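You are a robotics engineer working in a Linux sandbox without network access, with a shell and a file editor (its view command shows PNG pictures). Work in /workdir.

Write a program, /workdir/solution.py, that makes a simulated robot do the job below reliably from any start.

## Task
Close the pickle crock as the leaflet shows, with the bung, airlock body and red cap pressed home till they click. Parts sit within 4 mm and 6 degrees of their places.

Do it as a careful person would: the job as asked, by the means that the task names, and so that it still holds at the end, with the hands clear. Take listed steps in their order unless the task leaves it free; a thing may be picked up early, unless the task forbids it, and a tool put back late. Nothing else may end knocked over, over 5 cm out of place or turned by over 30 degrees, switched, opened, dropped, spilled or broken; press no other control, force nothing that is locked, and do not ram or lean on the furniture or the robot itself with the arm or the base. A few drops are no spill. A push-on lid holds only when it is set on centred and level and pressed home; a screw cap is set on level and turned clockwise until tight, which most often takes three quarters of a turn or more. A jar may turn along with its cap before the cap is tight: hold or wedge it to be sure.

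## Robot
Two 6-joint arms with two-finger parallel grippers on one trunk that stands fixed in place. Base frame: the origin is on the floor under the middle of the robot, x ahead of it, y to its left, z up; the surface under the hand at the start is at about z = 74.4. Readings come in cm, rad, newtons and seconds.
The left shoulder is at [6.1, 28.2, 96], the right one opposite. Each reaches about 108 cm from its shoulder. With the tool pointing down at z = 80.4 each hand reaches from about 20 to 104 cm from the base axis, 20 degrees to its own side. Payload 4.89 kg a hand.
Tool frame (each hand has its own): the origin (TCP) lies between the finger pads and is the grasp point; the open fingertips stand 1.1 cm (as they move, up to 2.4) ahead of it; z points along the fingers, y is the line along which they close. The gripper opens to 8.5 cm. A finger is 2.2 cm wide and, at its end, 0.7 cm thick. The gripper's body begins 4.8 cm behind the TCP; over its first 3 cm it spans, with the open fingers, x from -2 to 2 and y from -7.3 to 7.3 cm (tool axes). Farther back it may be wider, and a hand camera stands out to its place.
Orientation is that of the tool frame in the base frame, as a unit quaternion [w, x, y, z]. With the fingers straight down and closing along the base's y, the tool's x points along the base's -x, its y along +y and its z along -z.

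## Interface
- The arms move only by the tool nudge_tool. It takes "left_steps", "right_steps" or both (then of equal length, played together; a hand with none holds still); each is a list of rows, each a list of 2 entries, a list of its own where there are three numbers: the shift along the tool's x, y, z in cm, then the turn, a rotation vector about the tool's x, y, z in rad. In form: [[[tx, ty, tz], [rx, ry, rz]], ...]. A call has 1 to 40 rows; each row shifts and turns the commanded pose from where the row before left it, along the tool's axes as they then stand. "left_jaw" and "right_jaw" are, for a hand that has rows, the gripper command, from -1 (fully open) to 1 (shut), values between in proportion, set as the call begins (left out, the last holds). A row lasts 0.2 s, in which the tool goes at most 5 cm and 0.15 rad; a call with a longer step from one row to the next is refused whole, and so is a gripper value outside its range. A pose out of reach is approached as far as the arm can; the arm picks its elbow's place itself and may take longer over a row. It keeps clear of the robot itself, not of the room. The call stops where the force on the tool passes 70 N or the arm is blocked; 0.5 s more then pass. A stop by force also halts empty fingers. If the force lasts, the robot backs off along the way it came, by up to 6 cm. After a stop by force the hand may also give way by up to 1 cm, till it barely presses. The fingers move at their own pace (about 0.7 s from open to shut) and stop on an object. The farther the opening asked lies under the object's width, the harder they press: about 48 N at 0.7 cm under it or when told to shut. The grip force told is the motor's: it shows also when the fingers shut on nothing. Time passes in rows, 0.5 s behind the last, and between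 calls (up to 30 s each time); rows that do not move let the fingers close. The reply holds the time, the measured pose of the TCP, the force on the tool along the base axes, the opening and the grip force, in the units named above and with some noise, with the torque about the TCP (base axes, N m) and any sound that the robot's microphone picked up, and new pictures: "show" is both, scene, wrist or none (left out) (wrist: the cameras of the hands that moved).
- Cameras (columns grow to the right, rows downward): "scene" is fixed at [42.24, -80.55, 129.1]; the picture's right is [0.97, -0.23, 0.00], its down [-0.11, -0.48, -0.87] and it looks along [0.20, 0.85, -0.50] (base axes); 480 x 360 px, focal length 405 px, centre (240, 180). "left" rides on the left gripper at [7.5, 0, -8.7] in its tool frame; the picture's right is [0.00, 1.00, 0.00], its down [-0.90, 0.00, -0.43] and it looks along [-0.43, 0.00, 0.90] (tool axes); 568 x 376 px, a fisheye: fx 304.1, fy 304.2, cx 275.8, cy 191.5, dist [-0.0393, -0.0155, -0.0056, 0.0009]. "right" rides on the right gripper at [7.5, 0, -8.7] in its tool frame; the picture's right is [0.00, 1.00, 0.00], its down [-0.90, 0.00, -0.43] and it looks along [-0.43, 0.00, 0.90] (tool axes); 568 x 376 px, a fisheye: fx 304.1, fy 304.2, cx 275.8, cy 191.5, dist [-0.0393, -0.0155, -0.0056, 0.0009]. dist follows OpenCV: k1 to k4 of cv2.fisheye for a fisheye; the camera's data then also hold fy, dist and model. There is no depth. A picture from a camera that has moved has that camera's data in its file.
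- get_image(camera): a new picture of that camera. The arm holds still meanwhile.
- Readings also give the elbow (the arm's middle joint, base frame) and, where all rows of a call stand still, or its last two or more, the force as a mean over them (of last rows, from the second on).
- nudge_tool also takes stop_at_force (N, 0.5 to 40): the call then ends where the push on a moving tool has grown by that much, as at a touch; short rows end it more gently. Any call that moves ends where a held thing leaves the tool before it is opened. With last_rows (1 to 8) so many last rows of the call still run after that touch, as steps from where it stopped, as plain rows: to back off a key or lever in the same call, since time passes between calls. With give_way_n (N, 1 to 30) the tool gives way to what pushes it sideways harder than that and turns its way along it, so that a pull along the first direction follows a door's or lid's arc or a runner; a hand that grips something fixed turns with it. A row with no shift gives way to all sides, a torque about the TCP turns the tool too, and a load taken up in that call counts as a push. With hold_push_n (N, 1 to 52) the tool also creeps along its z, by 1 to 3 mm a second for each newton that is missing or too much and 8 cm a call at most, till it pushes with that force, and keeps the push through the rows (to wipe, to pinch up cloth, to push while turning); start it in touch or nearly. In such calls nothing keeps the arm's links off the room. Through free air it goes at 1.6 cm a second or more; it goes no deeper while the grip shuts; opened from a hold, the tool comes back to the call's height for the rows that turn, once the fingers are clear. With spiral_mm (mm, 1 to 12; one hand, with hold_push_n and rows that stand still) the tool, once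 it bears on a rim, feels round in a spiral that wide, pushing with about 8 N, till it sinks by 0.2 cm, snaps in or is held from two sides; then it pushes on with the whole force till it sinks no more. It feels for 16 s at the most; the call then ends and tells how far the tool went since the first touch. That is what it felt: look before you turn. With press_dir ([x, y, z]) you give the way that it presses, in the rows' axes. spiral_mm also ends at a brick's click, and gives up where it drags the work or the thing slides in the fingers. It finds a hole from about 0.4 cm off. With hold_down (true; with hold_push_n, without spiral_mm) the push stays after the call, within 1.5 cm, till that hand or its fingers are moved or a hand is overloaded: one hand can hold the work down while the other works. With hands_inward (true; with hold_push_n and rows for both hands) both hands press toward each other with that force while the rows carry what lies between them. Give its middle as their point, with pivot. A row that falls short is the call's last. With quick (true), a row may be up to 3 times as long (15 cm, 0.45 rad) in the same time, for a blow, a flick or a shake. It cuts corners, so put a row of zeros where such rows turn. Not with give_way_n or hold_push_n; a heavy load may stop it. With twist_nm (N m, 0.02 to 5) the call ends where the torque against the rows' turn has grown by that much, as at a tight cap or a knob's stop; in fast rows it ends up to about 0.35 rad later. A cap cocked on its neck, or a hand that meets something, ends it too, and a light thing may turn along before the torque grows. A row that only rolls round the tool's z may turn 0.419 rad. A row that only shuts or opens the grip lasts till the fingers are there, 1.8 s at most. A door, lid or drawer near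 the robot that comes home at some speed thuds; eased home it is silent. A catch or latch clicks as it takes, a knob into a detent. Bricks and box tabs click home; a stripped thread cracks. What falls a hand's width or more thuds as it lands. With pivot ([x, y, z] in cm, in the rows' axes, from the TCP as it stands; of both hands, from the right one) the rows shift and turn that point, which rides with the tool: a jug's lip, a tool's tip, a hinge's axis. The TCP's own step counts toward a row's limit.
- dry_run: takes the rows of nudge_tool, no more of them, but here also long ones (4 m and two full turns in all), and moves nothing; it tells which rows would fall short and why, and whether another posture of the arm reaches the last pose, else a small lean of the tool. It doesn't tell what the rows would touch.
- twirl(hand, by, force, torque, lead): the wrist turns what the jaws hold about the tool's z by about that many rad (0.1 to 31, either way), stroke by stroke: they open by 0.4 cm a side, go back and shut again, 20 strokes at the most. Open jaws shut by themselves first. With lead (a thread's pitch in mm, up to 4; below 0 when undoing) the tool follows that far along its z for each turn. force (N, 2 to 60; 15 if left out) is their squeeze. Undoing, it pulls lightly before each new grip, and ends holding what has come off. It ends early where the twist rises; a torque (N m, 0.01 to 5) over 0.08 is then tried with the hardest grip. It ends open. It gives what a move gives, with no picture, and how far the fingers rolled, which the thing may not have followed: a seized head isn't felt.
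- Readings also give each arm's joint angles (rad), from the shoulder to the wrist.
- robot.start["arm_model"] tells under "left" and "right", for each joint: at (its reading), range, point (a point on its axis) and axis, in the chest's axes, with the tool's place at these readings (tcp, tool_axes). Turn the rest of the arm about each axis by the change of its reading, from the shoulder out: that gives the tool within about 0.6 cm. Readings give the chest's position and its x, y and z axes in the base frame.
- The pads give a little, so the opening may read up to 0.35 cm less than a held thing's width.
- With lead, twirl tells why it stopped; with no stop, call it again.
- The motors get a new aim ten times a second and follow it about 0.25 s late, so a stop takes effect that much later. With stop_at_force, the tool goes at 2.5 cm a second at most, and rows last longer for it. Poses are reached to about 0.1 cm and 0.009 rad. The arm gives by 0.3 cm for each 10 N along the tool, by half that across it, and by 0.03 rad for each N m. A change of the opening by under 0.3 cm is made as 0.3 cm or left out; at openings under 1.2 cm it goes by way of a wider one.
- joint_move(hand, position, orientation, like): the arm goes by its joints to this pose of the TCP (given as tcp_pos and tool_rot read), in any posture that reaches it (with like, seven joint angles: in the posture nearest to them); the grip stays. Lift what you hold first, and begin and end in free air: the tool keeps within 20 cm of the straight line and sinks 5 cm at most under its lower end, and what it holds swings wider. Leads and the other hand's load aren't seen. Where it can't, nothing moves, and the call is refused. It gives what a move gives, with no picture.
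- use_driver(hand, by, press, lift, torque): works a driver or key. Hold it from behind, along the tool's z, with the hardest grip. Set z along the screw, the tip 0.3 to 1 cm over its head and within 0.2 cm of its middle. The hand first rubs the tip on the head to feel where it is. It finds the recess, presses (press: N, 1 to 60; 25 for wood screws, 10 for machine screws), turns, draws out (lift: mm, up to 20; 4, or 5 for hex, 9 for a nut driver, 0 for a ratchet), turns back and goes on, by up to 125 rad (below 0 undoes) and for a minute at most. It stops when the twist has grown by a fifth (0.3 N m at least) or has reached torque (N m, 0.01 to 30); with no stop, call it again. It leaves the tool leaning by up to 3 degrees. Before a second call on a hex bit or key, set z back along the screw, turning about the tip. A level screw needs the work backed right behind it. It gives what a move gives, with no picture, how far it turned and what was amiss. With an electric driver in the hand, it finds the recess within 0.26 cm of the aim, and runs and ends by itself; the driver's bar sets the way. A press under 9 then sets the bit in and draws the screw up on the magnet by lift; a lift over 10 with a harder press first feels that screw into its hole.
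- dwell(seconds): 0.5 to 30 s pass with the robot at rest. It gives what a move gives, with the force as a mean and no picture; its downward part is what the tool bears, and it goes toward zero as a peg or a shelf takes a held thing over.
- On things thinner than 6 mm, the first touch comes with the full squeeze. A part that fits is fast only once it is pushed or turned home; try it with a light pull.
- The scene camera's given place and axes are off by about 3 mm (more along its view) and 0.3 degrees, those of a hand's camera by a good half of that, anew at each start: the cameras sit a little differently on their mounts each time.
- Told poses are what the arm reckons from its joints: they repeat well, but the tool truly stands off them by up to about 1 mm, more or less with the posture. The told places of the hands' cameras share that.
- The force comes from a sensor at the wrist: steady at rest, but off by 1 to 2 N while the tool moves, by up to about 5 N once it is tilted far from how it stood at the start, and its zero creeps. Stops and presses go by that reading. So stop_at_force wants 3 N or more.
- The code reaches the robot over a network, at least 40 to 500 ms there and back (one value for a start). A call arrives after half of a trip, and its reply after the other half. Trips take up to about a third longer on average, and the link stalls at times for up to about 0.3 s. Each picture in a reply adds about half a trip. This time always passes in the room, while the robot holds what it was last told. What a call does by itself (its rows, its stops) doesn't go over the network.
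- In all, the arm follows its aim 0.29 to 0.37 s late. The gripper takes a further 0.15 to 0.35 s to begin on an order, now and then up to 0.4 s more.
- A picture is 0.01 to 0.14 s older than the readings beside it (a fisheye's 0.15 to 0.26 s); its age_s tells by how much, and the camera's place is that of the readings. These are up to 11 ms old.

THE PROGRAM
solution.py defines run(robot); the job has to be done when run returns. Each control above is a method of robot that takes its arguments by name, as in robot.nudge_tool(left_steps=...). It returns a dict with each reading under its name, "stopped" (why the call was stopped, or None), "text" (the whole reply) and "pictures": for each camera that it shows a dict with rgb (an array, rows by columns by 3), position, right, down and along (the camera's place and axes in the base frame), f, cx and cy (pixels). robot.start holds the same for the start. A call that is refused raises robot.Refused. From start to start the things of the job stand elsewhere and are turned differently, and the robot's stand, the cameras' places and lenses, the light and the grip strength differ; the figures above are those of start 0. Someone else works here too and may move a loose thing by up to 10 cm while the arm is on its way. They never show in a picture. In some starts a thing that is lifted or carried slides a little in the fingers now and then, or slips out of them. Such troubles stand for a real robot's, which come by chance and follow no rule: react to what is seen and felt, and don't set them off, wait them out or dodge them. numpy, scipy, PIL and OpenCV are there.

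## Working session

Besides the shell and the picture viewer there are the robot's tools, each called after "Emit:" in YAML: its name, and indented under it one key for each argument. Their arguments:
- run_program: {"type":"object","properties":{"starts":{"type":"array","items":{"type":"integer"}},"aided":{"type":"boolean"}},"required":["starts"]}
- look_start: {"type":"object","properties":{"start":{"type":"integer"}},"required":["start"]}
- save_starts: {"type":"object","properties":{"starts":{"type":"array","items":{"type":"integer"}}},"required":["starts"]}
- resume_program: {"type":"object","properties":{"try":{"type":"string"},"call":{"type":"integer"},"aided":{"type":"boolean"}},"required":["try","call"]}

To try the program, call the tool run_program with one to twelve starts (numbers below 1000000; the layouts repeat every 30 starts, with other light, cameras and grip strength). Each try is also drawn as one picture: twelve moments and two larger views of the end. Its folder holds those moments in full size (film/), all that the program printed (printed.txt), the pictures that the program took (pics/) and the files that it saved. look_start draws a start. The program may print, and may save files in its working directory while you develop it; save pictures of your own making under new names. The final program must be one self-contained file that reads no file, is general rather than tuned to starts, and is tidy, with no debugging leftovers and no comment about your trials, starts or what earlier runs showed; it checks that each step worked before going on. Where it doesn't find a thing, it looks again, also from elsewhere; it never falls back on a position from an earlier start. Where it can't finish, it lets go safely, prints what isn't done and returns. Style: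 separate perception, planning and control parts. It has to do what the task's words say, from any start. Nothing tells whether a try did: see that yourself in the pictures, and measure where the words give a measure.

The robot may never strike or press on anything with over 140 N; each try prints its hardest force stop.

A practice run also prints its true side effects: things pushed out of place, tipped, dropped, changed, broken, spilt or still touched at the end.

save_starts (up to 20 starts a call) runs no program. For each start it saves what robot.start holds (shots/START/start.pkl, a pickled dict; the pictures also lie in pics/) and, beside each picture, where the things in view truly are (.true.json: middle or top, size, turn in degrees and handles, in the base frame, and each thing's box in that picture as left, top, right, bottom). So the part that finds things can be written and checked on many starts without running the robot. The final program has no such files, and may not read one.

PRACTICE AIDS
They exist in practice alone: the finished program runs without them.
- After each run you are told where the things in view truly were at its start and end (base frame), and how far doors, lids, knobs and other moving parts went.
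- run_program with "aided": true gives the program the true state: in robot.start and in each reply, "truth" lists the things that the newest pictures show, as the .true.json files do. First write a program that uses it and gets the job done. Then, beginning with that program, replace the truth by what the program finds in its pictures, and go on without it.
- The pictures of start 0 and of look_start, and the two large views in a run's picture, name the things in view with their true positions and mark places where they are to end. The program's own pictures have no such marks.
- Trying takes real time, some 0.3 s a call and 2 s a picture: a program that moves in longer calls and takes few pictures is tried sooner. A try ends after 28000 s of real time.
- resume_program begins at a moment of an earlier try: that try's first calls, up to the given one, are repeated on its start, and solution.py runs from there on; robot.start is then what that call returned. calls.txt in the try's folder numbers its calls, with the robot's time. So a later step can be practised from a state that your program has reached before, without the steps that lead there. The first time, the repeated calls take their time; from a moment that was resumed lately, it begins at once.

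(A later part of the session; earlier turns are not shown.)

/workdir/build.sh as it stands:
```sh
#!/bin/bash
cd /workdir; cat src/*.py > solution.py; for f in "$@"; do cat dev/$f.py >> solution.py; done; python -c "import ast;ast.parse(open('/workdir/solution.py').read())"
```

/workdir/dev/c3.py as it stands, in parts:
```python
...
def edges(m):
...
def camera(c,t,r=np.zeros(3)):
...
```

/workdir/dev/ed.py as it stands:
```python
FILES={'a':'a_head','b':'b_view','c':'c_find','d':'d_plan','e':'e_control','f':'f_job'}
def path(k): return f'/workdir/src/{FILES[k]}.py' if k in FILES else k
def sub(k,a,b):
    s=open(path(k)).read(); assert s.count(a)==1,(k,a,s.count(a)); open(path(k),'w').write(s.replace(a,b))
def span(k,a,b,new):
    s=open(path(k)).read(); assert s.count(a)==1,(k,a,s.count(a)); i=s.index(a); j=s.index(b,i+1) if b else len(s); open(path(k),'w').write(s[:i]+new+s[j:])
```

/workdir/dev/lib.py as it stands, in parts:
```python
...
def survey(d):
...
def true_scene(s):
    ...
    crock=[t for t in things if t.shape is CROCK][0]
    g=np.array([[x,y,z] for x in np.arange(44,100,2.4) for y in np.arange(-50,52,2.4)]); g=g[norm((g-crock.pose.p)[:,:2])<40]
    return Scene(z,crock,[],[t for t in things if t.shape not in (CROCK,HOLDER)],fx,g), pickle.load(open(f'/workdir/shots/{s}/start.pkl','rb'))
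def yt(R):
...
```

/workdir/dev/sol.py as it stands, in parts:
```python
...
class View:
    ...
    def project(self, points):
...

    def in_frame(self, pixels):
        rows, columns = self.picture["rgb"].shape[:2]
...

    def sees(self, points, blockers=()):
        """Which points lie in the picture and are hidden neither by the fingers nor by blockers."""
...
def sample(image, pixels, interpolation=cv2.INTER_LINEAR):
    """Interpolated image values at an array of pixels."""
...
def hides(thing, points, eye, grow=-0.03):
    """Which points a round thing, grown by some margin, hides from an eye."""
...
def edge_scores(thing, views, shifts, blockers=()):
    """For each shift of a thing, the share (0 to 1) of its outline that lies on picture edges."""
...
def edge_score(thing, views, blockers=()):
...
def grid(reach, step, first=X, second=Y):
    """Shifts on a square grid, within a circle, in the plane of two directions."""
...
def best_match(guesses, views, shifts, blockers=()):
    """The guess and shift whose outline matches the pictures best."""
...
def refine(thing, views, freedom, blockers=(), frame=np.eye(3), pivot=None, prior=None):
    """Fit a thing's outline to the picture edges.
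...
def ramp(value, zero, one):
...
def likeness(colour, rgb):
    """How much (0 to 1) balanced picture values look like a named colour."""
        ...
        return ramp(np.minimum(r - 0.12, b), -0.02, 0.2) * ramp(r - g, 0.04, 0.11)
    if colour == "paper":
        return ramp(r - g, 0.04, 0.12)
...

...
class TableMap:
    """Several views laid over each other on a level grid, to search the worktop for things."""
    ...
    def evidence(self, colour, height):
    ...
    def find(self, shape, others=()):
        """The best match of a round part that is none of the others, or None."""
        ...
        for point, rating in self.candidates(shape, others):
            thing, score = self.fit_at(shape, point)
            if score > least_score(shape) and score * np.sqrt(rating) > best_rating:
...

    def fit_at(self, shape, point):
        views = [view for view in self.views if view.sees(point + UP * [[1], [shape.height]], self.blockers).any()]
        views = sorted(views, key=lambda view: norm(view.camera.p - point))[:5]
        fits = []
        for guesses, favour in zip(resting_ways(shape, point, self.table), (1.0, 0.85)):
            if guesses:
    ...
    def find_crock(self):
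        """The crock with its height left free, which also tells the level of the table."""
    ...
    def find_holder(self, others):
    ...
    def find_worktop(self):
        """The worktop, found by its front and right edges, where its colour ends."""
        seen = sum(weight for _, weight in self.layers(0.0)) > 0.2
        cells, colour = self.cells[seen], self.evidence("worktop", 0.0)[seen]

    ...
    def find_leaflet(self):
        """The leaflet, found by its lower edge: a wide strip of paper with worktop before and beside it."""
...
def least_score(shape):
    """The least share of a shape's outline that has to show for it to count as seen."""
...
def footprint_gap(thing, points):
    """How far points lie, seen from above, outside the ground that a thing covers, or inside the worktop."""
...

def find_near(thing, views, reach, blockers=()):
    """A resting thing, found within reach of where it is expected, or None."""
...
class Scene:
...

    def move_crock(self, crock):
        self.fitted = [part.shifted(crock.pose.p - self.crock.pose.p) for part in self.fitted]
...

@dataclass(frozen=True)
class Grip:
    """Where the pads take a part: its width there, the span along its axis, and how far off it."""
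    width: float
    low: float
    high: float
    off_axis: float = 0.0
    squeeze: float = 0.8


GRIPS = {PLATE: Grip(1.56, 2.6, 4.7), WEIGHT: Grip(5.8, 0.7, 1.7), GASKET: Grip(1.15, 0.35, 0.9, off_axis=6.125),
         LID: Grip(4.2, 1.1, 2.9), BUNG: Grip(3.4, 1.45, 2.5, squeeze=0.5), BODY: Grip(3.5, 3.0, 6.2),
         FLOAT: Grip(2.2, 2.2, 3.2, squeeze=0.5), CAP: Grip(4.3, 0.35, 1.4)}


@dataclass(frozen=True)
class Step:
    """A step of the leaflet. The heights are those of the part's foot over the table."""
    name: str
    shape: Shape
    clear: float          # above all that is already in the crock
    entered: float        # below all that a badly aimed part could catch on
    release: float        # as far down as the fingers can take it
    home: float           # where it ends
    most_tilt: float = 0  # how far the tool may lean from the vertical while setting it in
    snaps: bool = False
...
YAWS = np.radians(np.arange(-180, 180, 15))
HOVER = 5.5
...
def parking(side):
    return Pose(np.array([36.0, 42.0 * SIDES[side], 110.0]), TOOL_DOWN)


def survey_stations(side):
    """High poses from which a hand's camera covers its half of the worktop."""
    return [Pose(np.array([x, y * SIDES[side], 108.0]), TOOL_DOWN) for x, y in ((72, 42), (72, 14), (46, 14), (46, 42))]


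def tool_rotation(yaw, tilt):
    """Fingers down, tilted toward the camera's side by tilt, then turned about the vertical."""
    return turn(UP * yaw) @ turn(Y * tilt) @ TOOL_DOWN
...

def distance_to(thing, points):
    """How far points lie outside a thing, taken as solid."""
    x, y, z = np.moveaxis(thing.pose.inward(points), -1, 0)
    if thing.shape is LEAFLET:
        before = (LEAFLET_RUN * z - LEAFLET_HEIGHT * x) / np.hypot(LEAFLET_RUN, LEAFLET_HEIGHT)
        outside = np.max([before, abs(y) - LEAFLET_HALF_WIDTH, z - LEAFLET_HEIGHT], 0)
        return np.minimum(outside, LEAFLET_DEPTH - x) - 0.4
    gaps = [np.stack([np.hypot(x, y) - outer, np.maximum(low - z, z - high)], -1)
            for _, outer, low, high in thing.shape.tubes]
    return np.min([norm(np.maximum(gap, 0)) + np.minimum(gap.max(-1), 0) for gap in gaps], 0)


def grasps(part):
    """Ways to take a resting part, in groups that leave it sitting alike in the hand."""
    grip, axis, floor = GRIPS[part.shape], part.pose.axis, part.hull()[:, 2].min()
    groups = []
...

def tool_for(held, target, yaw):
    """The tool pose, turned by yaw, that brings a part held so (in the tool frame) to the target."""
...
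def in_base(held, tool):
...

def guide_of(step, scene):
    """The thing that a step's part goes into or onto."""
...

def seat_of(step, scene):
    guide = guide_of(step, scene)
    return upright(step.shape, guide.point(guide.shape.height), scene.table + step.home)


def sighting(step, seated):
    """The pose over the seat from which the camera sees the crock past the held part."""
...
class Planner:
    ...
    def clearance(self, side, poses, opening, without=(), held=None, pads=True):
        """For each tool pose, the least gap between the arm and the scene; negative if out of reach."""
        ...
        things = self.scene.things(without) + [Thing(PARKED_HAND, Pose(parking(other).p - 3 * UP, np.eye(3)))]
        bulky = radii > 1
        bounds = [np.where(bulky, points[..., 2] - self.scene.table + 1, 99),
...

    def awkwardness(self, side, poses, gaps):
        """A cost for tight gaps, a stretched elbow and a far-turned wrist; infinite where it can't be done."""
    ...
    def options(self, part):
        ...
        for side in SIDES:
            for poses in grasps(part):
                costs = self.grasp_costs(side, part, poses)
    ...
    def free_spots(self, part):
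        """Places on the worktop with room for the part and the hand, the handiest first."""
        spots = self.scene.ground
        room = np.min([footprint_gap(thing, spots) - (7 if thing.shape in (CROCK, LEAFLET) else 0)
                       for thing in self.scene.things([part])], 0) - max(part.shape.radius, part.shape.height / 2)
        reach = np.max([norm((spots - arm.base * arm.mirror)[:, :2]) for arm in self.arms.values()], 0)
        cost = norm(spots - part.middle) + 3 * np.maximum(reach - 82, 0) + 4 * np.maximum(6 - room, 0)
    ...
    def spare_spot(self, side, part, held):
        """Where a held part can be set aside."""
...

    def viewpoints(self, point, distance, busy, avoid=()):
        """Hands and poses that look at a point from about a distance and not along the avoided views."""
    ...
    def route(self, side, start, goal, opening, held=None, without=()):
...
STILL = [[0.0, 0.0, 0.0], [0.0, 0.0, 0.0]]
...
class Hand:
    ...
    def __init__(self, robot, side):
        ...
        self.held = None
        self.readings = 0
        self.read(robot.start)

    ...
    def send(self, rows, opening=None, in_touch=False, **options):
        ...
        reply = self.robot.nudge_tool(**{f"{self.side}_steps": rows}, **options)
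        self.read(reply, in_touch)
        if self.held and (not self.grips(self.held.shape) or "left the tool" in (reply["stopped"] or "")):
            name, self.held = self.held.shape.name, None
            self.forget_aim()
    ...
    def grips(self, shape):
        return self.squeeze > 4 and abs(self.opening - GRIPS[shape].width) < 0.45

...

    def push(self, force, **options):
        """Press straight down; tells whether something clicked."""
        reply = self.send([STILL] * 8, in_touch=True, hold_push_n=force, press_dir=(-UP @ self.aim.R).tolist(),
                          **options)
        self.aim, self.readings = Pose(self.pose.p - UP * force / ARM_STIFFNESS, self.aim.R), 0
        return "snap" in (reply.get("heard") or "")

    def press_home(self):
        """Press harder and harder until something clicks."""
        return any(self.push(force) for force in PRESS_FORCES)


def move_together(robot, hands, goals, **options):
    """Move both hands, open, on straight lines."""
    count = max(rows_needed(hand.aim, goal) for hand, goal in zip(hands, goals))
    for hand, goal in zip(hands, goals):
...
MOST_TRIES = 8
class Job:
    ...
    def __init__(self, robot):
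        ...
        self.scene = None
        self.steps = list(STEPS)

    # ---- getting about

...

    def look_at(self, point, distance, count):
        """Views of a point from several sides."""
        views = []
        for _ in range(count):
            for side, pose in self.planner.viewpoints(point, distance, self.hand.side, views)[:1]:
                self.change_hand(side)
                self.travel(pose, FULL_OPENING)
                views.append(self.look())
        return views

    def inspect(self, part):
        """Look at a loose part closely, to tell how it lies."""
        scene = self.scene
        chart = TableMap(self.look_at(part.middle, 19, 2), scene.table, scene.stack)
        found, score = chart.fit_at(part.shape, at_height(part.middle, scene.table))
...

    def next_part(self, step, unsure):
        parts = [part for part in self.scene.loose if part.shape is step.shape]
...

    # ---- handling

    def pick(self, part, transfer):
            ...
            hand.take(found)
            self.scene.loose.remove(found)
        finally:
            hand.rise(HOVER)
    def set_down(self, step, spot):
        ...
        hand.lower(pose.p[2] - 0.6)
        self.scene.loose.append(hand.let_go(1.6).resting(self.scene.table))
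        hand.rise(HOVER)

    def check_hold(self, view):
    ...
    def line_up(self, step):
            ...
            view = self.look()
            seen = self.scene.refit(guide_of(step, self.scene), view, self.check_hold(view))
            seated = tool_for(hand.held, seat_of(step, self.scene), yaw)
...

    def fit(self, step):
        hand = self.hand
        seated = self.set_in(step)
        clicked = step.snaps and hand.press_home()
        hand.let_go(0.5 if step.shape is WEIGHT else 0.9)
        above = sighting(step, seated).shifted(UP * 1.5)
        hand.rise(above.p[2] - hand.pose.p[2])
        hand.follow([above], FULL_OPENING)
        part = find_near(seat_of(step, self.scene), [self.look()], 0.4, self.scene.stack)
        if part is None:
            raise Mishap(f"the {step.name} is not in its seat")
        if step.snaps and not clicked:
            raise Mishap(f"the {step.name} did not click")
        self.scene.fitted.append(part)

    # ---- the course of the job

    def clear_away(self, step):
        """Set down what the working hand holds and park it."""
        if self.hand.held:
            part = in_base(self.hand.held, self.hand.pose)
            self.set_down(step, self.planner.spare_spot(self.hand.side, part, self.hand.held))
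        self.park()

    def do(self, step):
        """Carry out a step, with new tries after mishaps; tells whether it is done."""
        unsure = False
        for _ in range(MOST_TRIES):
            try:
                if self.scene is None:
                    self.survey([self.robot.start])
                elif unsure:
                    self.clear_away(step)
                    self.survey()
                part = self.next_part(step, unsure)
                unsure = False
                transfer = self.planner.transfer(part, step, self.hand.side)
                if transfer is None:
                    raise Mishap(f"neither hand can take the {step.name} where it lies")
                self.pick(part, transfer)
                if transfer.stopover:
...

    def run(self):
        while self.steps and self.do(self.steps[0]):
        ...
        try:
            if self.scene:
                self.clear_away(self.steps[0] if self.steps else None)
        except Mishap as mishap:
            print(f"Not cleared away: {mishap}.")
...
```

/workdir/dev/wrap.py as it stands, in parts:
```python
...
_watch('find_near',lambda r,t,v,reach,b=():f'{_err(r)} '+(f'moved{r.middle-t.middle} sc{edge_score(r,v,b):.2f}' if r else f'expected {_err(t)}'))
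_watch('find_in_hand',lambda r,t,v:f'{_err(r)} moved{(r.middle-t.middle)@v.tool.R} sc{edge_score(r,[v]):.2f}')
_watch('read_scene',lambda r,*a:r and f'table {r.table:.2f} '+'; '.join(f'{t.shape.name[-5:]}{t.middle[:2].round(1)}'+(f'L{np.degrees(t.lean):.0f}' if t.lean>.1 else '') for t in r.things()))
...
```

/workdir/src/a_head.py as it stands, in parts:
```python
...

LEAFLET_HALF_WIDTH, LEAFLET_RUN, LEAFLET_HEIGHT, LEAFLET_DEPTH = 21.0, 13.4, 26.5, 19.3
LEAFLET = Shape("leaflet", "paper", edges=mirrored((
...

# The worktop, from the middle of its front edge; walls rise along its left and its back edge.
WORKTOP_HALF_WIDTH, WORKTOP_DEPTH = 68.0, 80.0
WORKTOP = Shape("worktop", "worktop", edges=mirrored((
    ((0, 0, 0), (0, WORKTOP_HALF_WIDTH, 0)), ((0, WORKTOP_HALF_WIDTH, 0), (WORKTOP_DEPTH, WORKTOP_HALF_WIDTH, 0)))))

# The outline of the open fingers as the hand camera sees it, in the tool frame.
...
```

View /workdir/pics/m.png

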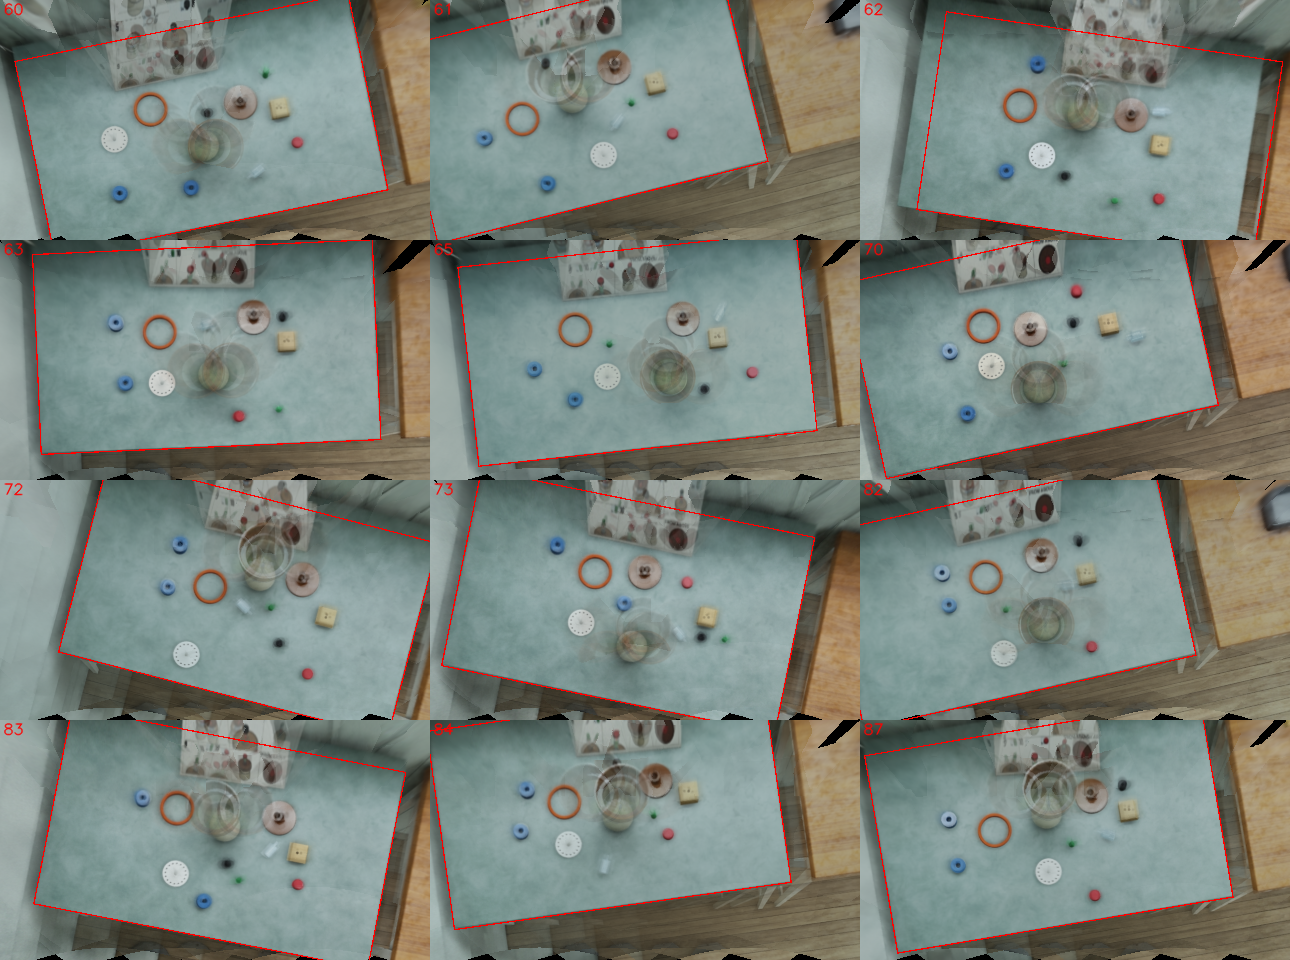

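```bash
cd /workdir/dev && python - <<'E'
from ed import *
sub('a','''# The worktop, from the middle of its front edge; walls rise along its left and its back edge.
WORKTOP_HALF_WIDTH, WORKTOP_DEPTH = 68.0, 80.0
WORKTOP = Shape("worktop", "worktop", edges=mirrored((
    ((0, 0, 0), (0, WORKTOP_HALF_WIDTH, 0)), ((0, WORKTOP_HALF_WIDTH, 0), (WORKTOP_DEPTH, WORKTOP_HALF_WIDTH, 0)))))
''','''# The worktop's origin is the middle of its front edge; walls rise just beyond its left and back edges.
WORKTOP_HALF_WIDTH, WORKTOP_DEPTH, WALL_GAP = 68.0, 80.0, 2.0
WORKTOP = Shape("worktop", "teal")
''')
sub('c','''    if colour == "paper":''','''    if colour == "teal":
        return ramp(r - g, 0.16, 0.03) * ramp(g, -0.7, -0.25)
    if colour == "paper":''')
s=open(path('c')).read().replace('self.evidence("worktop", 0.0)','self.evidence(WORKTOP.colour, 0.0)').replace('"worktop"','"dull"'); open(path('c'),'w').write(s)
sub('c','''    def fit_at(self, shape, point):
''','''    def fit_at(self, shape, point, fallen=0.85):
        """The best fit of a part near a point, with its score; a fallen part's score counts less."""
''')
sub('c','(1.0, 0.85)):','(1.0, fallen)):')
sub('c','thing, score = self.fit_at(shape, point)','thing, score = self.fit_at(shape, point, fallen=0.75)')
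span('c','def find_near(',None,'''def find_near(thing, views, reach, blockers=(), rise=0.0):
    """A resting thing within reach of where it is expected, or None; rise frees its height."""
    guesses = [thing.shifted(UP * rise * way) for way in ((0, 1, -1) if rise else (0,))]
    if np.sin(thing.lean) > 0.3:
        guesses = [thing.turned(turn(UP * yaw)) for yaw in np.radians(np.arange(-9, 10, 3))]
    found = best_match(guesses, views, grid(reach, max(0.08, reach / 16)), blockers)
    found = refine(found, views, (1, 1, rise, 0, 0, 0.2 * (np.sin(thing.lean) > 0.3)), blockers)
    return found if edge_score(found, views, blockers) > least_score(thing.shape) else None


def find_in_hand(expected, view):
    """A carried part, looked for round its expected pose in case it has slid in the fingers."""
    tool = view.tool
    if expected.shape is BUNG:
        view = view.narrowed(min(1.0, (view.opening + 0.05) / (2 * BUNG.radius)))
    pivot = tool.outward(UP * (fingertip(view.opening) - 0.6))
    guesses = [expected.turned(turn(tool.R[:, 1] * tilt), pivot) for tilt in np.radians(np.arange(-18, 19, 3))]
    found = best_match(guesses, [view], grid(1.2, 0.08, tool.R[:, 0], tool.R[:, 2]))
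    found = refine(found, [view], (0.2, 0.05, 0.2, 0.005, 0.1, 0.005), frame=tool.R, pivot=pivot)
    kept = refine(expected, [view], (0.01, 0.01, 0.01, 0, 0.002, 0), frame=tool.R, pivot=pivot)
    return found if edge_score(found, [view]) > 1.15 * edge_score(kept, [view]) + 0.01 else kept


def colour_share(thing, views, blockers=()):
    """How much (0 to 1) the upper faces of a round thing show its colour."""
    ring = np.array([heading(yaw) for yaw in np.linspace(0, 2 * np.pi, 24, endpoint=False)])
    points = thing.pose.outward(np.concatenate([ring * (inner + outer) / 2 + UP * high
                                                for inner, outer, _, high in thing.shape.tubes]))
    shares = [likeness(thing.shape.colour, sample(view.colours, view.project(points)))
              [view.sees(points, blockers) & ~hides(thing, points, view.camera.p)] for view in views]
    return np.concatenate([*shares, [0.0]]).mean()


def find_on_crock(seat, views, top, stack):
    """A part that was let go over its seat: in it, hanging askew, or lying at the height top. None if absent."""
    shape = seat.shape
    askew = [seat.resting(top)] + [seat.turned(turn(heading(yaw) * lean)).resting(seat.pose.p[2])
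                                   for yaw in np.radians(np.arange(0, 360, 30)) for lean in (0.06, 0.12, 0.2)]
    fits = []
    for guesses, shifts, favour in (([seat], grid(0.5, 0.07), 1.15), (askew, grid(1.8, 0.15), 1.0)):
        part = refine(best_match(guesses, views, shifts, stack), views, (1, 1, 0.1, 0.02, 0.02, 0), stack)
        fits.append((part, favour * edge_score(part, views, stack)))
    part, score = max(fits, key=lambda fit: fit[1])
    return part if score > least_score(shape) else None


@dataclass
class Scene:
    """What is known: the crock with the parts set in it, the loose parts, and what is to be left alone."""
    crock: Thing
    fitted: list
    loose: list
    fixtures: list

    @property
    def table(self):
        return self.crock.pose.p[2]

    @property
    def stack(self):
        return [self.crock, *self.fitted]

    def things(self, without=()):
        return [thing for thing in self.stack + self.loose + self.fixtures if thing not in without]

    def move_crock(self, crock):
        """Take over a new measure of the crock; its foot gives the level of the table."""
        shift = crock.pose.p - self.crock.pose.p
        self.fitted = [part.shifted(shift) for part in self.fitted]
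        self.loose = [part.shifted(shift * UP) for part in self.loose]
        self.crock = crock

    def update(self, part, found):
        """Put a new measure of a loose part in its place; with None, take the part off the table."""
        self.loose.remove(min((thing for thing in self.loose if thing.shape is part.shape),
                              key=lambda thing: norm(thing.middle - part.middle)))
        self.loose += [found] if found else []
        return found

    def follow_crock(self, views, held):
        """Take over the crock's new place if the views show it clearly elsewhere."""
        staying = edge_scores(self.crock, views, grid(0.6, 0.12), self.fitted + held).max()
        if staying < 1.3 * least_score(CROCK):
            moved = best_match([self.crock.shifted(shift) for shift in grid(10.5, 3)], views, grid(2.2, 0.3), held)
            moved = refine(moved, views, (1, 1, 0, 0, 0, 0), held)
            inside = [part.shifted(moved.pose.p - self.crock.pose.p) for part in self.fitted]
            if edge_score(moved, views, inside + held) > max(1.5 * staying, 1.3 * least_score(CROCK)):
                self.move_crock(moved)

    def refit(self, views, blockers, guide=CROCK):
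        """Measure the crock, and the guiding part in it, from close by; tells whether the crock was seen."""
        crock = find_near(self.crock, views, 1.2, self.fitted + blockers, rise=0.2)
        if crock is None:
            return False
        self.move_crock(crock)
        for place, part in enumerate(self.fitted):
            if part.shape is guide:
                others = [thing for thing in self.stack if thing is not part]
                self.fitted[place] = find_near(part, views, 0.3, others + blockers) or part
        return True


def read_scene(views, wanted, earlier=None):
    """Find the crock, the wanted shapes and what else stands on the table; None without a crock."""
    crock = TableMap(views, earlier.table if earlier else TABLE_GUESS).find_crock()
    if crock is None:
        return None
    scene = Scene(crock, [], [], [])
    if earlier:
        scene = replace(earlier, loose=[], fixtures=[])
        scene.move_crock(refine(crock.resting(earlier.table), views, (1, 1, 0, 0, 0, 0)))
    chart = TableMap(views, scene.table, scene.stack)
    scene.fixtures += filter(None, [chart.find_worktop(), chart.find_leaflet()])
    for shape in (GASKET, LID, PLATE, WEIGHT, HOLDER, CAP, FLOAT, BUNG, BODY):
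        for _ in range(wanted.count(shape)):
            scene.loose += filter(None, [chart.find(shape, scene.things())])
        if shape is HOLDER:
            scene.fixtures += filter(None, [chart.find_holder(scene.things())])
    return scene
''')
sub('b','''    def in_frame(self''','''    def narrowed(self, share):
        """The view in which shapes look as they do when the fingers squash them to a share of their width."""
        return replace(self, picture={**self.picture, "f": self.picture["f"] * share})

    def in_frame(self''')
# planning
sub('d','BUNG: Grip(3.4, 1.45, 2.5, squeeze=0.5)','BUNG: Grip(3.4, 1.4, 2.5, squeeze=0.6)')
sub('d','''    squeeze: float = 0.8
''','''    squeeze: float = 0.9
''')
sub('d','GASKET: Grip(1.15, 0.35,','GASKET: Grip(1.15, 0.3,')
sub('d','CAP: Grip(4.3, 0.35,','CAP: Grip(4.3, 0.3,')
sub('d','WEIGHT: Grip(5.8, 0.7,','WEIGHT: Grip(5.8, 0.55,')
sub('d','36.0, 42.0 * SIDES[side]','35.0, 39.0 * SIDES[side]')
span('d','def survey_stations','def tool_rotation','''def survey_stations(side):
    """High poses from which a hand's camera covers its half of the worktop."""
    places = ((72, 39), (72, 14), (46, 14), (46, 39))
    return [Pose(np.array([x, y * SIDES[side], 108.0]), TOOL_DOWN) for x, y in places]


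''')
span('d','def distance_to','def grasps','''def distance_to(thing, points):
    """How far points lie outside a thing; for the worktop, from its walls."""
    x, y, z = np.moveaxis(thing.pose.inward(points), -1, 0)
    if thing.shape is WORKTOP:
        return np.minimum(WORKTOP_DEPTH - x, WORKTOP_HALF_WIDTH - y) + WALL_GAP
    if thing.shape is LEAFLET:
        before = (LEAFLET_RUN * z - LEAFLET_HEIGHT * x) / np.hypot(LEAFLET_RUN, LEAFLET_HEIGHT)
        return np.max([before, abs(y) - LEAFLET_HALF_WIDTH, z - LEAFLET_HEIGHT], 0) - 0.4
    out = np.hypot(x, y)
    gaps = [np.stack([np.maximum(inner - out, out - outer), np.maximum(low - z, z - high)], -1)
            for inner, outer, low, high in thing.shape.tubes]
    return np.min([norm(np.maximum(gap, 0)) + np.minimum(gap.max(-1), 0) for gap in gaps], 0)


''')
sub('a','LEAFLET_HALF_WIDTH, LEAFLET_RUN, LEAFLET_HEIGHT, LEAFLET_DEPTH = 21.0, 13.4, 26.5, 19.3','LEAFLET_HALF_WIDTH, LEAFLET_RUN, LEAFLET_HEIGHT = 21.0, 13.4, 26.5')
span('d','def grasps','def tool_for','''def standing_grasps(part):
    """Ways to take a part that stands on either end, in groups that leave it sitting alike in the hand."""
    grip, height = GRIPS[part.shape], part.shape.height
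    way_up = np.sign(part.pose.axis[2])
    low = grip.low if way_up > 0 else max(height - grip.high, 0.4 * height - 0.3)
    frame = Pose(part.middle, turn(np.cross(UP, way_up * part.pose.axis)))
    groups = []
    for tilt in np.radians([0, -10, -20, -30, -38, -45, 10, 20, 30, 38, 45]):
        for wall in (1, -1) if grip.off_axis else (0,):
            toward_corner = np.clip(1.5 * np.sin(tilt), -0.45, 0.45)
            contact = np.array([-toward_corner, wall * grip.off_axis, fingertip(grip.width)])
            level = low - height / 2 + (PAD_HALF_WIDTH - abs(toward_corner)) * abs(np.sin(tilt))
            rotations = [tool_rotation(yaw, tilt) for yaw in YAWS]
            groups.append([frame.times(Pose(UP * level - R @ contact, R)) for R in rotations])
    return groups


def lying_grasps(part):
    """Ways to take a part that lies on its side, with the fingers slanting toward one of its ends."""
    axis, floor = part.pose.axis, part.hull()[:, 2].min()
    point = part.point(1.85 if part.shape is BUNG else 4.6 if part.shape is BODY else 0.6 * part.shape.height)
    groups = []
    for toward_foot in np.radians([45, 52, 38, 30, 20, 10, 0, -15, -30, -45]):
        depth = min(1.1, (point[2] - floor - 0.4 - PAD_HALF_WIDTH * abs(np.sin(toward_foot))) / np.cos(toward_foot))
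        for way in (1, -1):
            R = tool_rotation(np.arctan2(way * axis[1], way * axis[0]), way * toward_foot)
            groups.append([Pose(point - R[:, 2] * (fingertip(GRIPS[part.shape].width) - depth), R)])
    return groups


''')
sub('d','for poses in grasps(part):','for poses in standing_grasps(part) if np.sin(part.lean) < 0.3 else lying_grasps(part):')
span('d','def guide_of','    return upright(step.shape, guide','''def seat_of(step, scene):
    """Where a step's part belongs: centred on the part that guides it."""
    guide = next((part for part in scene.fitted if part.shape is step.guide), scene.crock)
''')
sub('d','''def sighting(''','''def sits_in(part, seat):
    """Whether a part as seen sits in its seat. A picture tells a small part's height and lean less well."""
    offset = part.middle - seat.middle
    doubt = max(1.0, 4.0 / part.shape.radius)
    return norm(offset[:2]) < 0.4 and abs(offset[2]) < 0.3 * doubt and part.lean < 0.05 * doubt


def sighting(''')
span('d','@dataclass(frozen=True)\nclass Step','YAWS = ','''@dataclass(frozen=True)
class Step:
    """A step of the leaflet. The heights are those of the part's foot over the table."""
    name: str
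    shape: Shape
    guide: Shape          # what it goes into or onto
    clear: float          # above all that is already in the crock
    entered: float        # below all that a badly aimed part could catch on
    release: float        # as far down as the fingers can take it
    home: float           # where it ends
    most_tilt: float = 0  # how far the tool may lean from the vertical while setting it in
    snaps: bool = False


STEPS = (Step("brine plate", PLATE, CROCK, 14.6, 8.1, 7.5, 7.5),
         Step("first weight", WEIGHT, PLATE, 14.6, 8.9, 8.1, 7.9),
         Step("second weight", WEIGHT, PLATE, 14.6, 10.3, 9.6, 9.6),
         Step("gasket", GASKET, CROCK, 14.6, 14.6, 14.25, 13.0),
         Step("lid", LID, CROCK, 14.6, 14.35, 13.9, 13.9, most_tilt=0.55),
         Step("bung", BUNG, LID, 16.8, 16.7, 15.6, 15.6, snaps=True),
         Step("airlock body", BODY, BUNG, 18.1, 17.2, 16.1, 16.1, most_tilt=1.1, snaps=True),
         Step("float", FLOAT, BODY, 23.3, 21.8, 21.1, 19.3),
         Step("red cap", CAP, BODY, 23.3, 23.0, 22.45, 22.45, snaps=True))

''')
span('d','        bulky = radii > 1','    def awkwardness','''        over_table = np.where(radii > 1, points[..., 2] - self.scene.table + 1, np.inf)
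        gaps[reached] = (np.min([over_table] + [distance_to(thing, points) for thing in things], 0) - radii).min(1)
        return gaps

''')
span('d','        spots = self.scene.ground','        reach = np.max','''        spots = self.scene.crock.pose.p + grid(40, 2.5)
        room = np.min([footprint_gap(thing, spots) - (7 if thing.shape in (CROCK, LEAFLET, WORKTOP) else 0)
                       for thing in self.scene.things([part])], 0) - max(part.shape.radius, part.shape.height / 2)
''')
sub('d','''    def viewpoints(self''','''    def pressing(self, seat, opening, busy):
        """A hand and the pose in which its fingertips bear on top of a seated part, or None."""
        top = seat.point(seat.shape.height)
        found = []
        for side in SIDES:
            for tilt in (0, -0.25, -0.5):
                poses = [Pose(top + UP * 0.8 * abs(np.sin(tilt)) - R[:, 2] * fingertip(opening), R)
                         for R in (tool_rotation(yaw, tilt) for yaw in YAWS)]
                above = [pose.shifted(UP * 3) for pose in poses]
                costs = self.awkwardness(side, above, self.clearance(side, above, opening))
                found.append((costs.min() - 10 * tilt + 0.5 * (side != busy), side, poses[costs.argmin()]))
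        best = min(found, key=lambda option: option[0])
        return best[1:] if np.isfinite(best[0]) else None

    def viewpoints(self''')
# control
sub('e','''        self.readings = 0
        self.read(robot.start)''','''        self.clicked = False
        self.readings = 0
        self.read(robot.start)''')
sub('e','''        self.read(reply, in_touch)
        if self.held''','''        self.read(reply, in_touch)
        self.clicked |= any(sound in (reply.get("heard") or "") for sound in ("snap", "click"))
        if self.held''')
sub('e','return self.squeeze > 4 and abs(self.opening - GRIPS[shape].width) < 0.45','''give = 1.3 if shape is BUNG else 0.5
        return self.squeeze > 2.5 and -give < self.opening - GRIPS[shape].width < 0.4''')
span('e','    def push(','def move_together','''    def push(self, force, **options):
        """Press straight down; the aim then lies as much deeper as the arm gives."""
        self.send([STILL] * 8, in_touch=True, hold_push_n=force, press_dir=(-UP @ self.aim.R).tolist(), **options)
        self.aim, self.readings = Pose(self.pose.p - UP * force / ARM_STIFFNESS, self.aim.R), 0

    def press_home(self):
        """Press harder and harder, with the firmest grip on a held part, until something clicks."""
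        if self.held and not self.clicked:
            self.send([STILL] * 2, 0.0, in_touch=True)
        for force in PRESS_FORCES:
            if not self.clicked:
                self.push(force)


''')
# job
sub('f','''        self.steps = list(STEPS)
''','''        self.steps = list(STEPS)
        self.left_on_crock = False
''')
span('f','    def look_at(','    def inspect','''    def look_at(self, point, distance, count):
        """Views of a point from several sides."""
        views = []
        for _ in range(count):
            for side, pose in self.planner.viewpoints(point, distance, self.hand.side, views)[:5]:
                start = self.hand.aim if side == self.hand.side else parking(side)
                if self.planner.route(side, start, pose, FULL_OPENING):
                    self.change_hand(side)
                    self.travel(pose, FULL_OPENING)
                    views.append(self.look())
                    break
        return views

''')
sub('f','            self.scene.loose.remove(found)\n','            self.scene.update(found, None)\n            self.left_on_crock = footprint_gap(self.scene.crock, found.middle) < 0\n')
sub('f','''.resting(self.scene.table))
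        hand.rise(HOVER)''','''.resting(self.scene.table))
        self.left_on_crock = False
        hand.rise(HOVER)''')
sub('f','self.scene.refit(guide_of(step, self.scene), view, self.check_hold(view))','self.scene.refit([view], [self.check_hold(view)], step.guide)')
span('f','    def fit(self','    def clear_away','''    def fit(self, step):
        """Set the held part in, press it home if it is a push fit, let go; gives a view of the result."""
        hand = self.hand
        self.left_on_crock = True
        seated = self.set_in(step)
        if step.snaps:
            hand.press_home()
        hand.let_go(0.5 if step.shape is WEIGHT else 0.9)
        above = sighting(step, seated).shifted(UP * 1.5)
        hand.rise(above.p[2] - hand.pose.p[2])
        hand.follow([above], FULL_OPENING)
        return self.look()

    def press_from_above(self, step):
        """Press on top of a part that stands in its seat, with the fingertips."""
        opening = 2.4 if step.shape is BODY else 1.3
        choice = self.planner.pressing(seat_of(step, self.scene), opening, self.hand.side)
        if choice is None:
            raise Mishap(f"neither hand can press on the {step.name}")
        self.change_hand(choice[0])
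        self.travel(choice[1].shifted(UP * 3), opening)
        if self.hand.lower(choice[1].p[2] - 0.7) > 0.3:
            self.hand.press_home()
        self.hand.rise(3.0)

    def check_seat(self, step, views):
        """Whether the step's part is home. If it lies on the crock in some other way, it is noted as loose."""
        scene = self.scene
        scene.refit(views, [seat_of(step, scene)])
        seat = seat_of(step, scene)
        if not self.clicked:
            part = find_on_crock(seat, views, scene.table + step.clear, scene.stack)
            if part is None or not sits_in(part, seat):
                scene.loose += [part] if part else []
                return False
            if step.snaps:
                self.press_from_above(step)
                if not self.clicked:
                    raise Mishap(f"the {step.name} did not click")
        scene.fitted.append(find_near(seat, views, 0.3, scene.stack) or seat)
        return True

    # ---- the course of the job

    @property
    def clicked(self):
        return any(hand.clicked for hand in self.hands.values())

''')
span('f','    def next_part','    # ---- handling','''    def next_part(self, step):
        """The loose part for a step: one that lies on the crock, or else the nearest."""
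        parts = [part for part in self.scene.loose if part.shape is step.shape]
        if not parts:
            raise Mishap(f"the {step.name} is not to be seen")
        return min(parts, key=lambda part: (not self.scene.on_crock(part), norm(part.middle - self.hand.pose.p)))

''')
sub('f','footprint_gap(self.scene.crock, found.middle) < 0','self.scene.on_crock(found)')
sub('c','''    def move_crock(self''','''    def on_crock(self, part):
        return part.middle[2] > self.table + CROCK.height / 2

    def move_crock(self''')
span('f','    def do(self','    def run(self)','''    def find_again(self, step):
        """After a mishap, learn anew where things are; tells whether the step's part is home already."""
        self.scene.loose = [part for part in self.scene.loose if not self.scene.on_crock(part)]
        if self.hand.held:
            self.set_aside(step)
        if self.left_on_crock:
            if self.check_seat(step, self.look_at(seat_of(step, self.scene).middle, 24, 2)):
                return True
            if any(map(self.scene.on_crock, self.scene.loose)):
                return False
        self.park()
        self.survey()
        return False

    def attempt(self, step, unsure):
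        """Take the step's part once; tells whether it is home afterwards."""
        if self.scene is None:
            self.survey([self.robot.start])
        elif unsure and self.find_again(step):
            return True
        part = self.next_part(step)
        if (unsure or part.lean > 0.1) and not self.scene.on_crock(part):
            part = self.inspect(part)
        transfer = self.planner.transfer(part, step, self.hand.side)
        if transfer is None:
            raise Mishap(f"neither hand can take the {step.name} where it lies")
        self.pick(part, transfer)
        if transfer.stopover:
            self.set_down(step, transfer.stopover)
            return False
        if not self.check_seat(step, [self.fit(step)]):
            raise Mishap(f"the {step.name} does not sit right")
        return True

    def do(self, step):
        """Carry out a step, with new tries after mishaps; tells whether it is done."""
        self.left_on_crock = unsure = False
        for hand in self.hands.values():
            hand.clicked = False
        for _ in range(MOST_TRIES):
            try:
                if self.attempt(step, unsure):
                    return True
                unsure = False
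            except Mishap as mishap:
                print(f"Looking again: {mishap}.")
                unsure = True
        return False

''')
span('f','    def clear_away','    def find_again','''    def set_aside(self, step):
        part = in_base(self.hand.held, self.hand.pose)
        self.set_down(step, self.planner.spare_spot(self.hand.side, part, self.hand.held))

''')
sub('f','''            if self.scene:
                self.clear_away(self.steps[0] if self.steps else None)
''','''            if self.hand.held:
                self.set_aside(self.steps[0])
            if self.scene:
                self.park()
''')
sub('/workdir/dev/wrap.py',"_watch('find_in_hand'","_watch('find_on_crock',lambda r,t,v,top,b:f'{_err(r)} '+(f'off{r.middle-t.middle} sc{edge_score(r,v,b):.2f} col{colour_share(r,v,b):.2f}' if r else ''))\n_watch('find_in_hand'")
span('/workdir/dev/lib.py',"    g=np.array([[x,y,z]","def yt(","    return Scene(crock,[],[t for t in things if t.shape not in (CROCK,HOLDER)],fx), pickle.load(open(f'/workdir/shots/{s}/start.pkl','rb'))\n")
E
python w2.py | cut -c1-40; cd ..; ./build.sh wrap
```

```text
60 [32.253 -2.375 74.575] 11.5 0.3s scen
61 [41.115 17.068 74.025] 14.0 0.3s scen
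62 [29.132  3.723 73.425] -8.5 0.3s scen
63 [39.384  1.785 74.225] 2.5 0.3s scene
65 [38.822 -1.347 73.925] 6.0 0.3s scene
70 [41.34   9.287 74.375] 12.5 0.3s scen
72 [36.116 -3.092 74.125] -14.5 0.3s sce
73 [34.378 14.425 74.925] -11.5 0.3s sce
82 [37.389 17.868 74.775] 12.5 0.3s scen
83 [35.365  5.902 73.025] -11.0 0.3s sce
84 [47.831  8.711 74.425] 8.0 0.3s scene
87 [39.791  3.657 74.225] 9.5 0.3s scene
```

Emit:
run_program:
  starts: [0,1,4,13,24,27]
  aided: true

```text
start 0: the program ran to its end; ended at 520 s after 211 calls; force stops 0; side effects: none; picture: runs/010_start0/film.png
truly, at the start (base frame, cm): pickle crock middle [63.6, 4.4, 81.7], turned 102.0 degrees; brine plate middle [66.0, 39.9, 76.9], turned -27.0 degrees; crock weight middle [46.6, 9.5, 75.3], turned -165.0 degrees; crock weight middle [44.4, 37.7, 75.3], turned 55.0 degrees; crock gasket middle [77.9, 25.5, 74.9], turned -81.0 degrees; crock lid middle [80.6, -10.4, 75.9], turned 19.0 degrees; airlock float middle [91.5, -20.3, 76.0], turned 44.0 degrees; rubber bung middle [76.2, 2.9, 75.7], turned 62.0 degrees; airlock body middle [52.7, -16.5, 76.2], turned -142.0 degrees; airlock cap middle [64.7, -33.0, 75.1], turned 16.0 degrees; airlock holder middle [77.9, -25.9, 75.6], turned -79.0 degrees
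truly, at the end (base frame, cm): pickle crock middle [63.6, 4.4, 81.7], turned 102.0 degrees; crock gasket middle [63.6, 4.6, 87.9], turned -95.0 degrees; crock lid middle [63.7, 4.5, 89.8], turned 35.0 degrees; airlock float middle [63.6, 4.5, 95.3], turned 62.0 degrees; rubber bung middle [63.7, 4.5, 91.3], turned 45.0 degrees; airlock body middle [63.7, 4.5, 94.1], turned -137.0 degrees; airlock cap middle [63.7, 4.5, 97.6], turned 46.0 degrees
[#134] Looking again: the float slipped out of the fingers.
[#211] The crock is closed.

start 1: the program ran to its end; ended at 363 s after 147 calls; force stops 0; side effects: none; picture: runs/010_start1/film.png
truly, at the start (base frame, cm): pickle crock middle [82.8, 29.0, 81.3], turned -90.0 degrees; brine plate middle [59.7, 16.4, 76.5], turned 105.0 degrees; crock weight middle [66.3, 63.6, 74.8], turned 137.0 degrees; crock weight middle [48.3, 38.7, 74.8], turned -89.0 degrees; crock gasket middle [74.1, 48.8, 74.4], turned -75.0 degrees; crock lid middle [94.6, 12.2, 75.4], turned -70.0 degrees; airlock float middle [80.4, 5.4, 75.6], turned 178.0 degrees; rubber bung middle [95.1, 39.8, 75.2], turned -57.0 degrees; airlock body middle [72.4, 11.3, 75.7], turned -127.0 degrees; airlock cap middle [68.3, -11.1, 74.7], turned -180.0 degrees; airlock holder middle [87.7, -4.0, 75.2], turned -76.0 degrees
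truly, at the end (base frame, cm): pickle crock middle [82.8, 29.0, 81.3], turned -90.0 degrees; crock gasket middle [82.7, 29.0, 87.4], turned -89.0 degrees; crock lid middle [82.9, 28.9, 89.3], turned -52.0 degrees; airlock float middle [82.9, 28.6, 95.0], turned -163.0 degrees; rubber bung middle [83.0, 28.8, 90.9], turned -36.0 degrees; airlock body middle [83.1, 28.7, 93.8], turned -159.0 degrees; airlock cap middle [83.3, 28.5, 97.2], turned -150.0 degrees
[#147] The crock is closed.

start 4: the program ran to its end; ended at 297 s after 106 calls; force stops 0; side effects: none; picture: runs/010_start4/film.png
truly, at the start (base frame, cm): pickle crock middle [66.9, -12.3, 80.8], turned -99.0 degrees; brine plate middle [58.9, 7.4, 76.0], turned 16.0 degrees; crock weight middle [89.8, 15.1, 74.4], turned 67.0 degrees; crock weight middle [67.0, 19.7, 74.4], turned 14.0 degrees; crock gasket middle [88.4, 1.4, 74.0], turned -101.0 degrees; crock lid middle [81.9, -46.3, 75.0], turned -5.0 degrees; airlock float middle [52.2, -12.5, 75.1], turned -23.0 degrees; rubber bung middle [55.0, -40.0, 74.8], turned 24.0 degrees; airlock body middle [77.4, -25.4, 75.3], turned 179.0 degrees; airlock cap middle [57.9, -25.9, 74.2], turned -18.0 degrees; airlock holder middle [68.0, -45.0, 74.7], turned -99.0 degrees
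truly, at the end (base frame, cm): pickle crock middle [66.9, -12.3, 80.8], turned -99.0 degrees; brine plate middle [66.7, -12.3, 83.5], turned -5.0 degrees; crock weight middle [66.7, -12.3, 84.1], turned 52.0 degrees; crock weight middle [66.6, -12.2, 82.4], turned -1.0 degrees; crock gasket middle [88.2, 3.5, 74.0], turned -110.0 degrees; crock lid middle [81.9, -46.3, 75.0], turned -5.0 degrees; airlock float middle [52.2, -12.5, 75.1], turned -23.0 degrees; rubber bung middle [55.0, -40.0, 74.8], turned 24.0 degrees; airlock body middle [77.4, -25.4, 75.3], turned 179.0 degrees; airlock cap middle [57.9, -25.9, 74.2], turned -18.0 degrees
[#11] Looking again: the brine plate slipped out of the fingers.
[#70] Looking again: the gasket slipped out of the fingers.
[#74] Looking again: neither hand can take the gasket where it lies.
[#78] Looking again: neither hand can take the gasket where it lies.
[#82] Looking again: neither hand can take the gasket where it lies.
[#86] Looking again: neither hand can take the gasket where it lies.
[#90] Looking again: neither hand can take the gasket where it lies.
[#94] Looking again: neither hand can take the gasket where it lies.
[#105] Looking again: the fingers did not get hold of the gasket.
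[#106] Not done: gasket, lid, bung, airlock body, float, red cap.

start 13: the program ran to its end; ended at 456 s after 170 calls; force stops 0; side effects: none; picture: runs/010_start13/film.png
truly, at the start (base frame, cm): pickle crock middle [55.3, 5.0, 82.1], turned -25.0 degrees; brine plate middle [64.7, 25.3, 77.3], turned -172.0 degrees; crock weight middle [72.3, 8.1, 75.7], turned 2.0 degrees; crock weight middle [94.9, 34.8, 75.7], turned 28.0 degrees; crock gasket middle [84.9, 19.7, 75.3], turned 164.0 degrees; crock lid middle [84.7, -0.1, 76.3], turned 150.0 degrees; airlock float middle [58.0, -32.1, 76.4], turned -130.0 degrees; rubber bung middle [58.9, -22.7, 76.1], turned 44.0 degrees; airlock body middle [59.9, -14.5, 76.6], turned -52.0 degrees; airlock cap middle [80.6, -17.1, 75.5], turned -27.0 degrees; airlock holder middle [66.8, -25.0, 76.0], turned -102.0 degrees
truly, at the end (base frame, cm): pickle crock middle [55.3, 5.0, 82.1], turned -25.0 degrees; crock gasket middle [55.4, 5.1, 88.3], turned 150.0 degrees; crock lid middle [55.2, 4.9, 90.2], turned 136.0 degrees; airlock float middle [55.0, 4.8, 95.7], turned -102.0 degrees; rubber bung middle [55.2, 4.9, 91.7], turned 30.0 degrees; airlock body middle [55.2, 4.9, 94.5], turned 164.0 degrees; airlock cap middle [55.2, 4.9, 98.0], turned -12.0 degrees
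[#68] Looking again: the fingers did not get hold of the lid.
[#170] The crock is closed.

start 24: the program ran to its end; ended at 404 s after 162 calls; force stops 0; side effects: none; picture: runs/010_start24/film.png
truly, at the start (base frame, cm): pickle crock middle [83.5, 10.7, 81.7], turned 7.0 degrees; brine plate middle [72.1, 30.4, 76.9], turned -78.0 degrees; crock weight middle [77.0, 49.3, 75.3], turned 163.0 degrees; crock weight middle [93.2, 46.9, 75.3], turned -124.0 degrees; crock gasket middle [88.9, 32.1, 74.9], turned -77.0 degrees; crock lid middle [97.1, -4.5, 75.9], turned -172.0 degrees; airlock float middle [83.5, -3.6, 76.0], turned -54.0 degrees; rubber bung middle [102.8, 11.2, 75.7], turned -156.0 degrees; airlock body middle [64.4, 15.5, 76.2], turned 76.0 degrees; airlock cap middle [76.1, -9.4, 75.1], turned -126.0 degrees
truly, at the end (base frame, cm): pickle crock middle [83.5, 10.7, 81.7], turned 7.0 degrees; crock gasket middle [83.6, 10.8, 87.9], turned -91.0 degrees; crock lid middle [83.7, 10.6, 89.8], turned -157.0 degrees; rubber bung middle [83.7, 10.6, 91.3], turned -149.0 degrees; airlock body middle [83.7, 10.6, 94.1], turned 88.0 degrees; airlock cap middle [83.7, 10.6, 97.6], turned -111.0 degrees
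[#162] The crock is closed.

start 27: the program ran to its end; ended at 405 s after 165 calls; force stops 0; side effects: none; picture: runs/010_start27/film.png
truly, at the start (base frame, cm): pickle crock middle [84.4, 11.2, 81.6], turned 83.0 degrees; brine plate middle [61.1, 10.4, 76.8], turned -110.0 degrees; crock weight middle [81.3, 49.9, 75.2], turned 142.0 degrees; crock weight middle [63.6, 46.4, 75.2], turned -15.0 degrees; crock gasket middle [77.4, 31.9, 74.8], turned -108.0 degrees; crock lid middle [91.0, -6.9, 75.8], turned -82.0 degrees; airlock float middle [71.9, 1.1, 75.9], turned -111.0 degrees; rubber bung middle [94.3, -18.9, 75.6], turned 23.0 degrees; airlock body middle [75.6, -12.6, 76.1], turned 160.0 degrees; airlock cap middle [51.5, -8.3, 75.0], turned -131.0 degrees
truly, at the end (base frame, cm): pickle crock middle [84.4, 11.2, 81.6], turned 83.0 degrees; crock gasket middle [84.4, 11.3, 87.8], turned -138.0 degrees; crock lid middle [84.5, 11.2, 89.7], turned -67.0 degrees; airlock float middle [84.2, 11.1, 95.3], turned -114.0 degrees; rubber bung middle [84.5, 11.2, 91.2], turned 37.0 degrees; airlock body middle [84.5, 11.1, 94.1], turned -135.0 degrees; airlock cap middle [84.4, 11.1, 97.5], turned -116.0 degrees
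[#165] The crock is closed.
```

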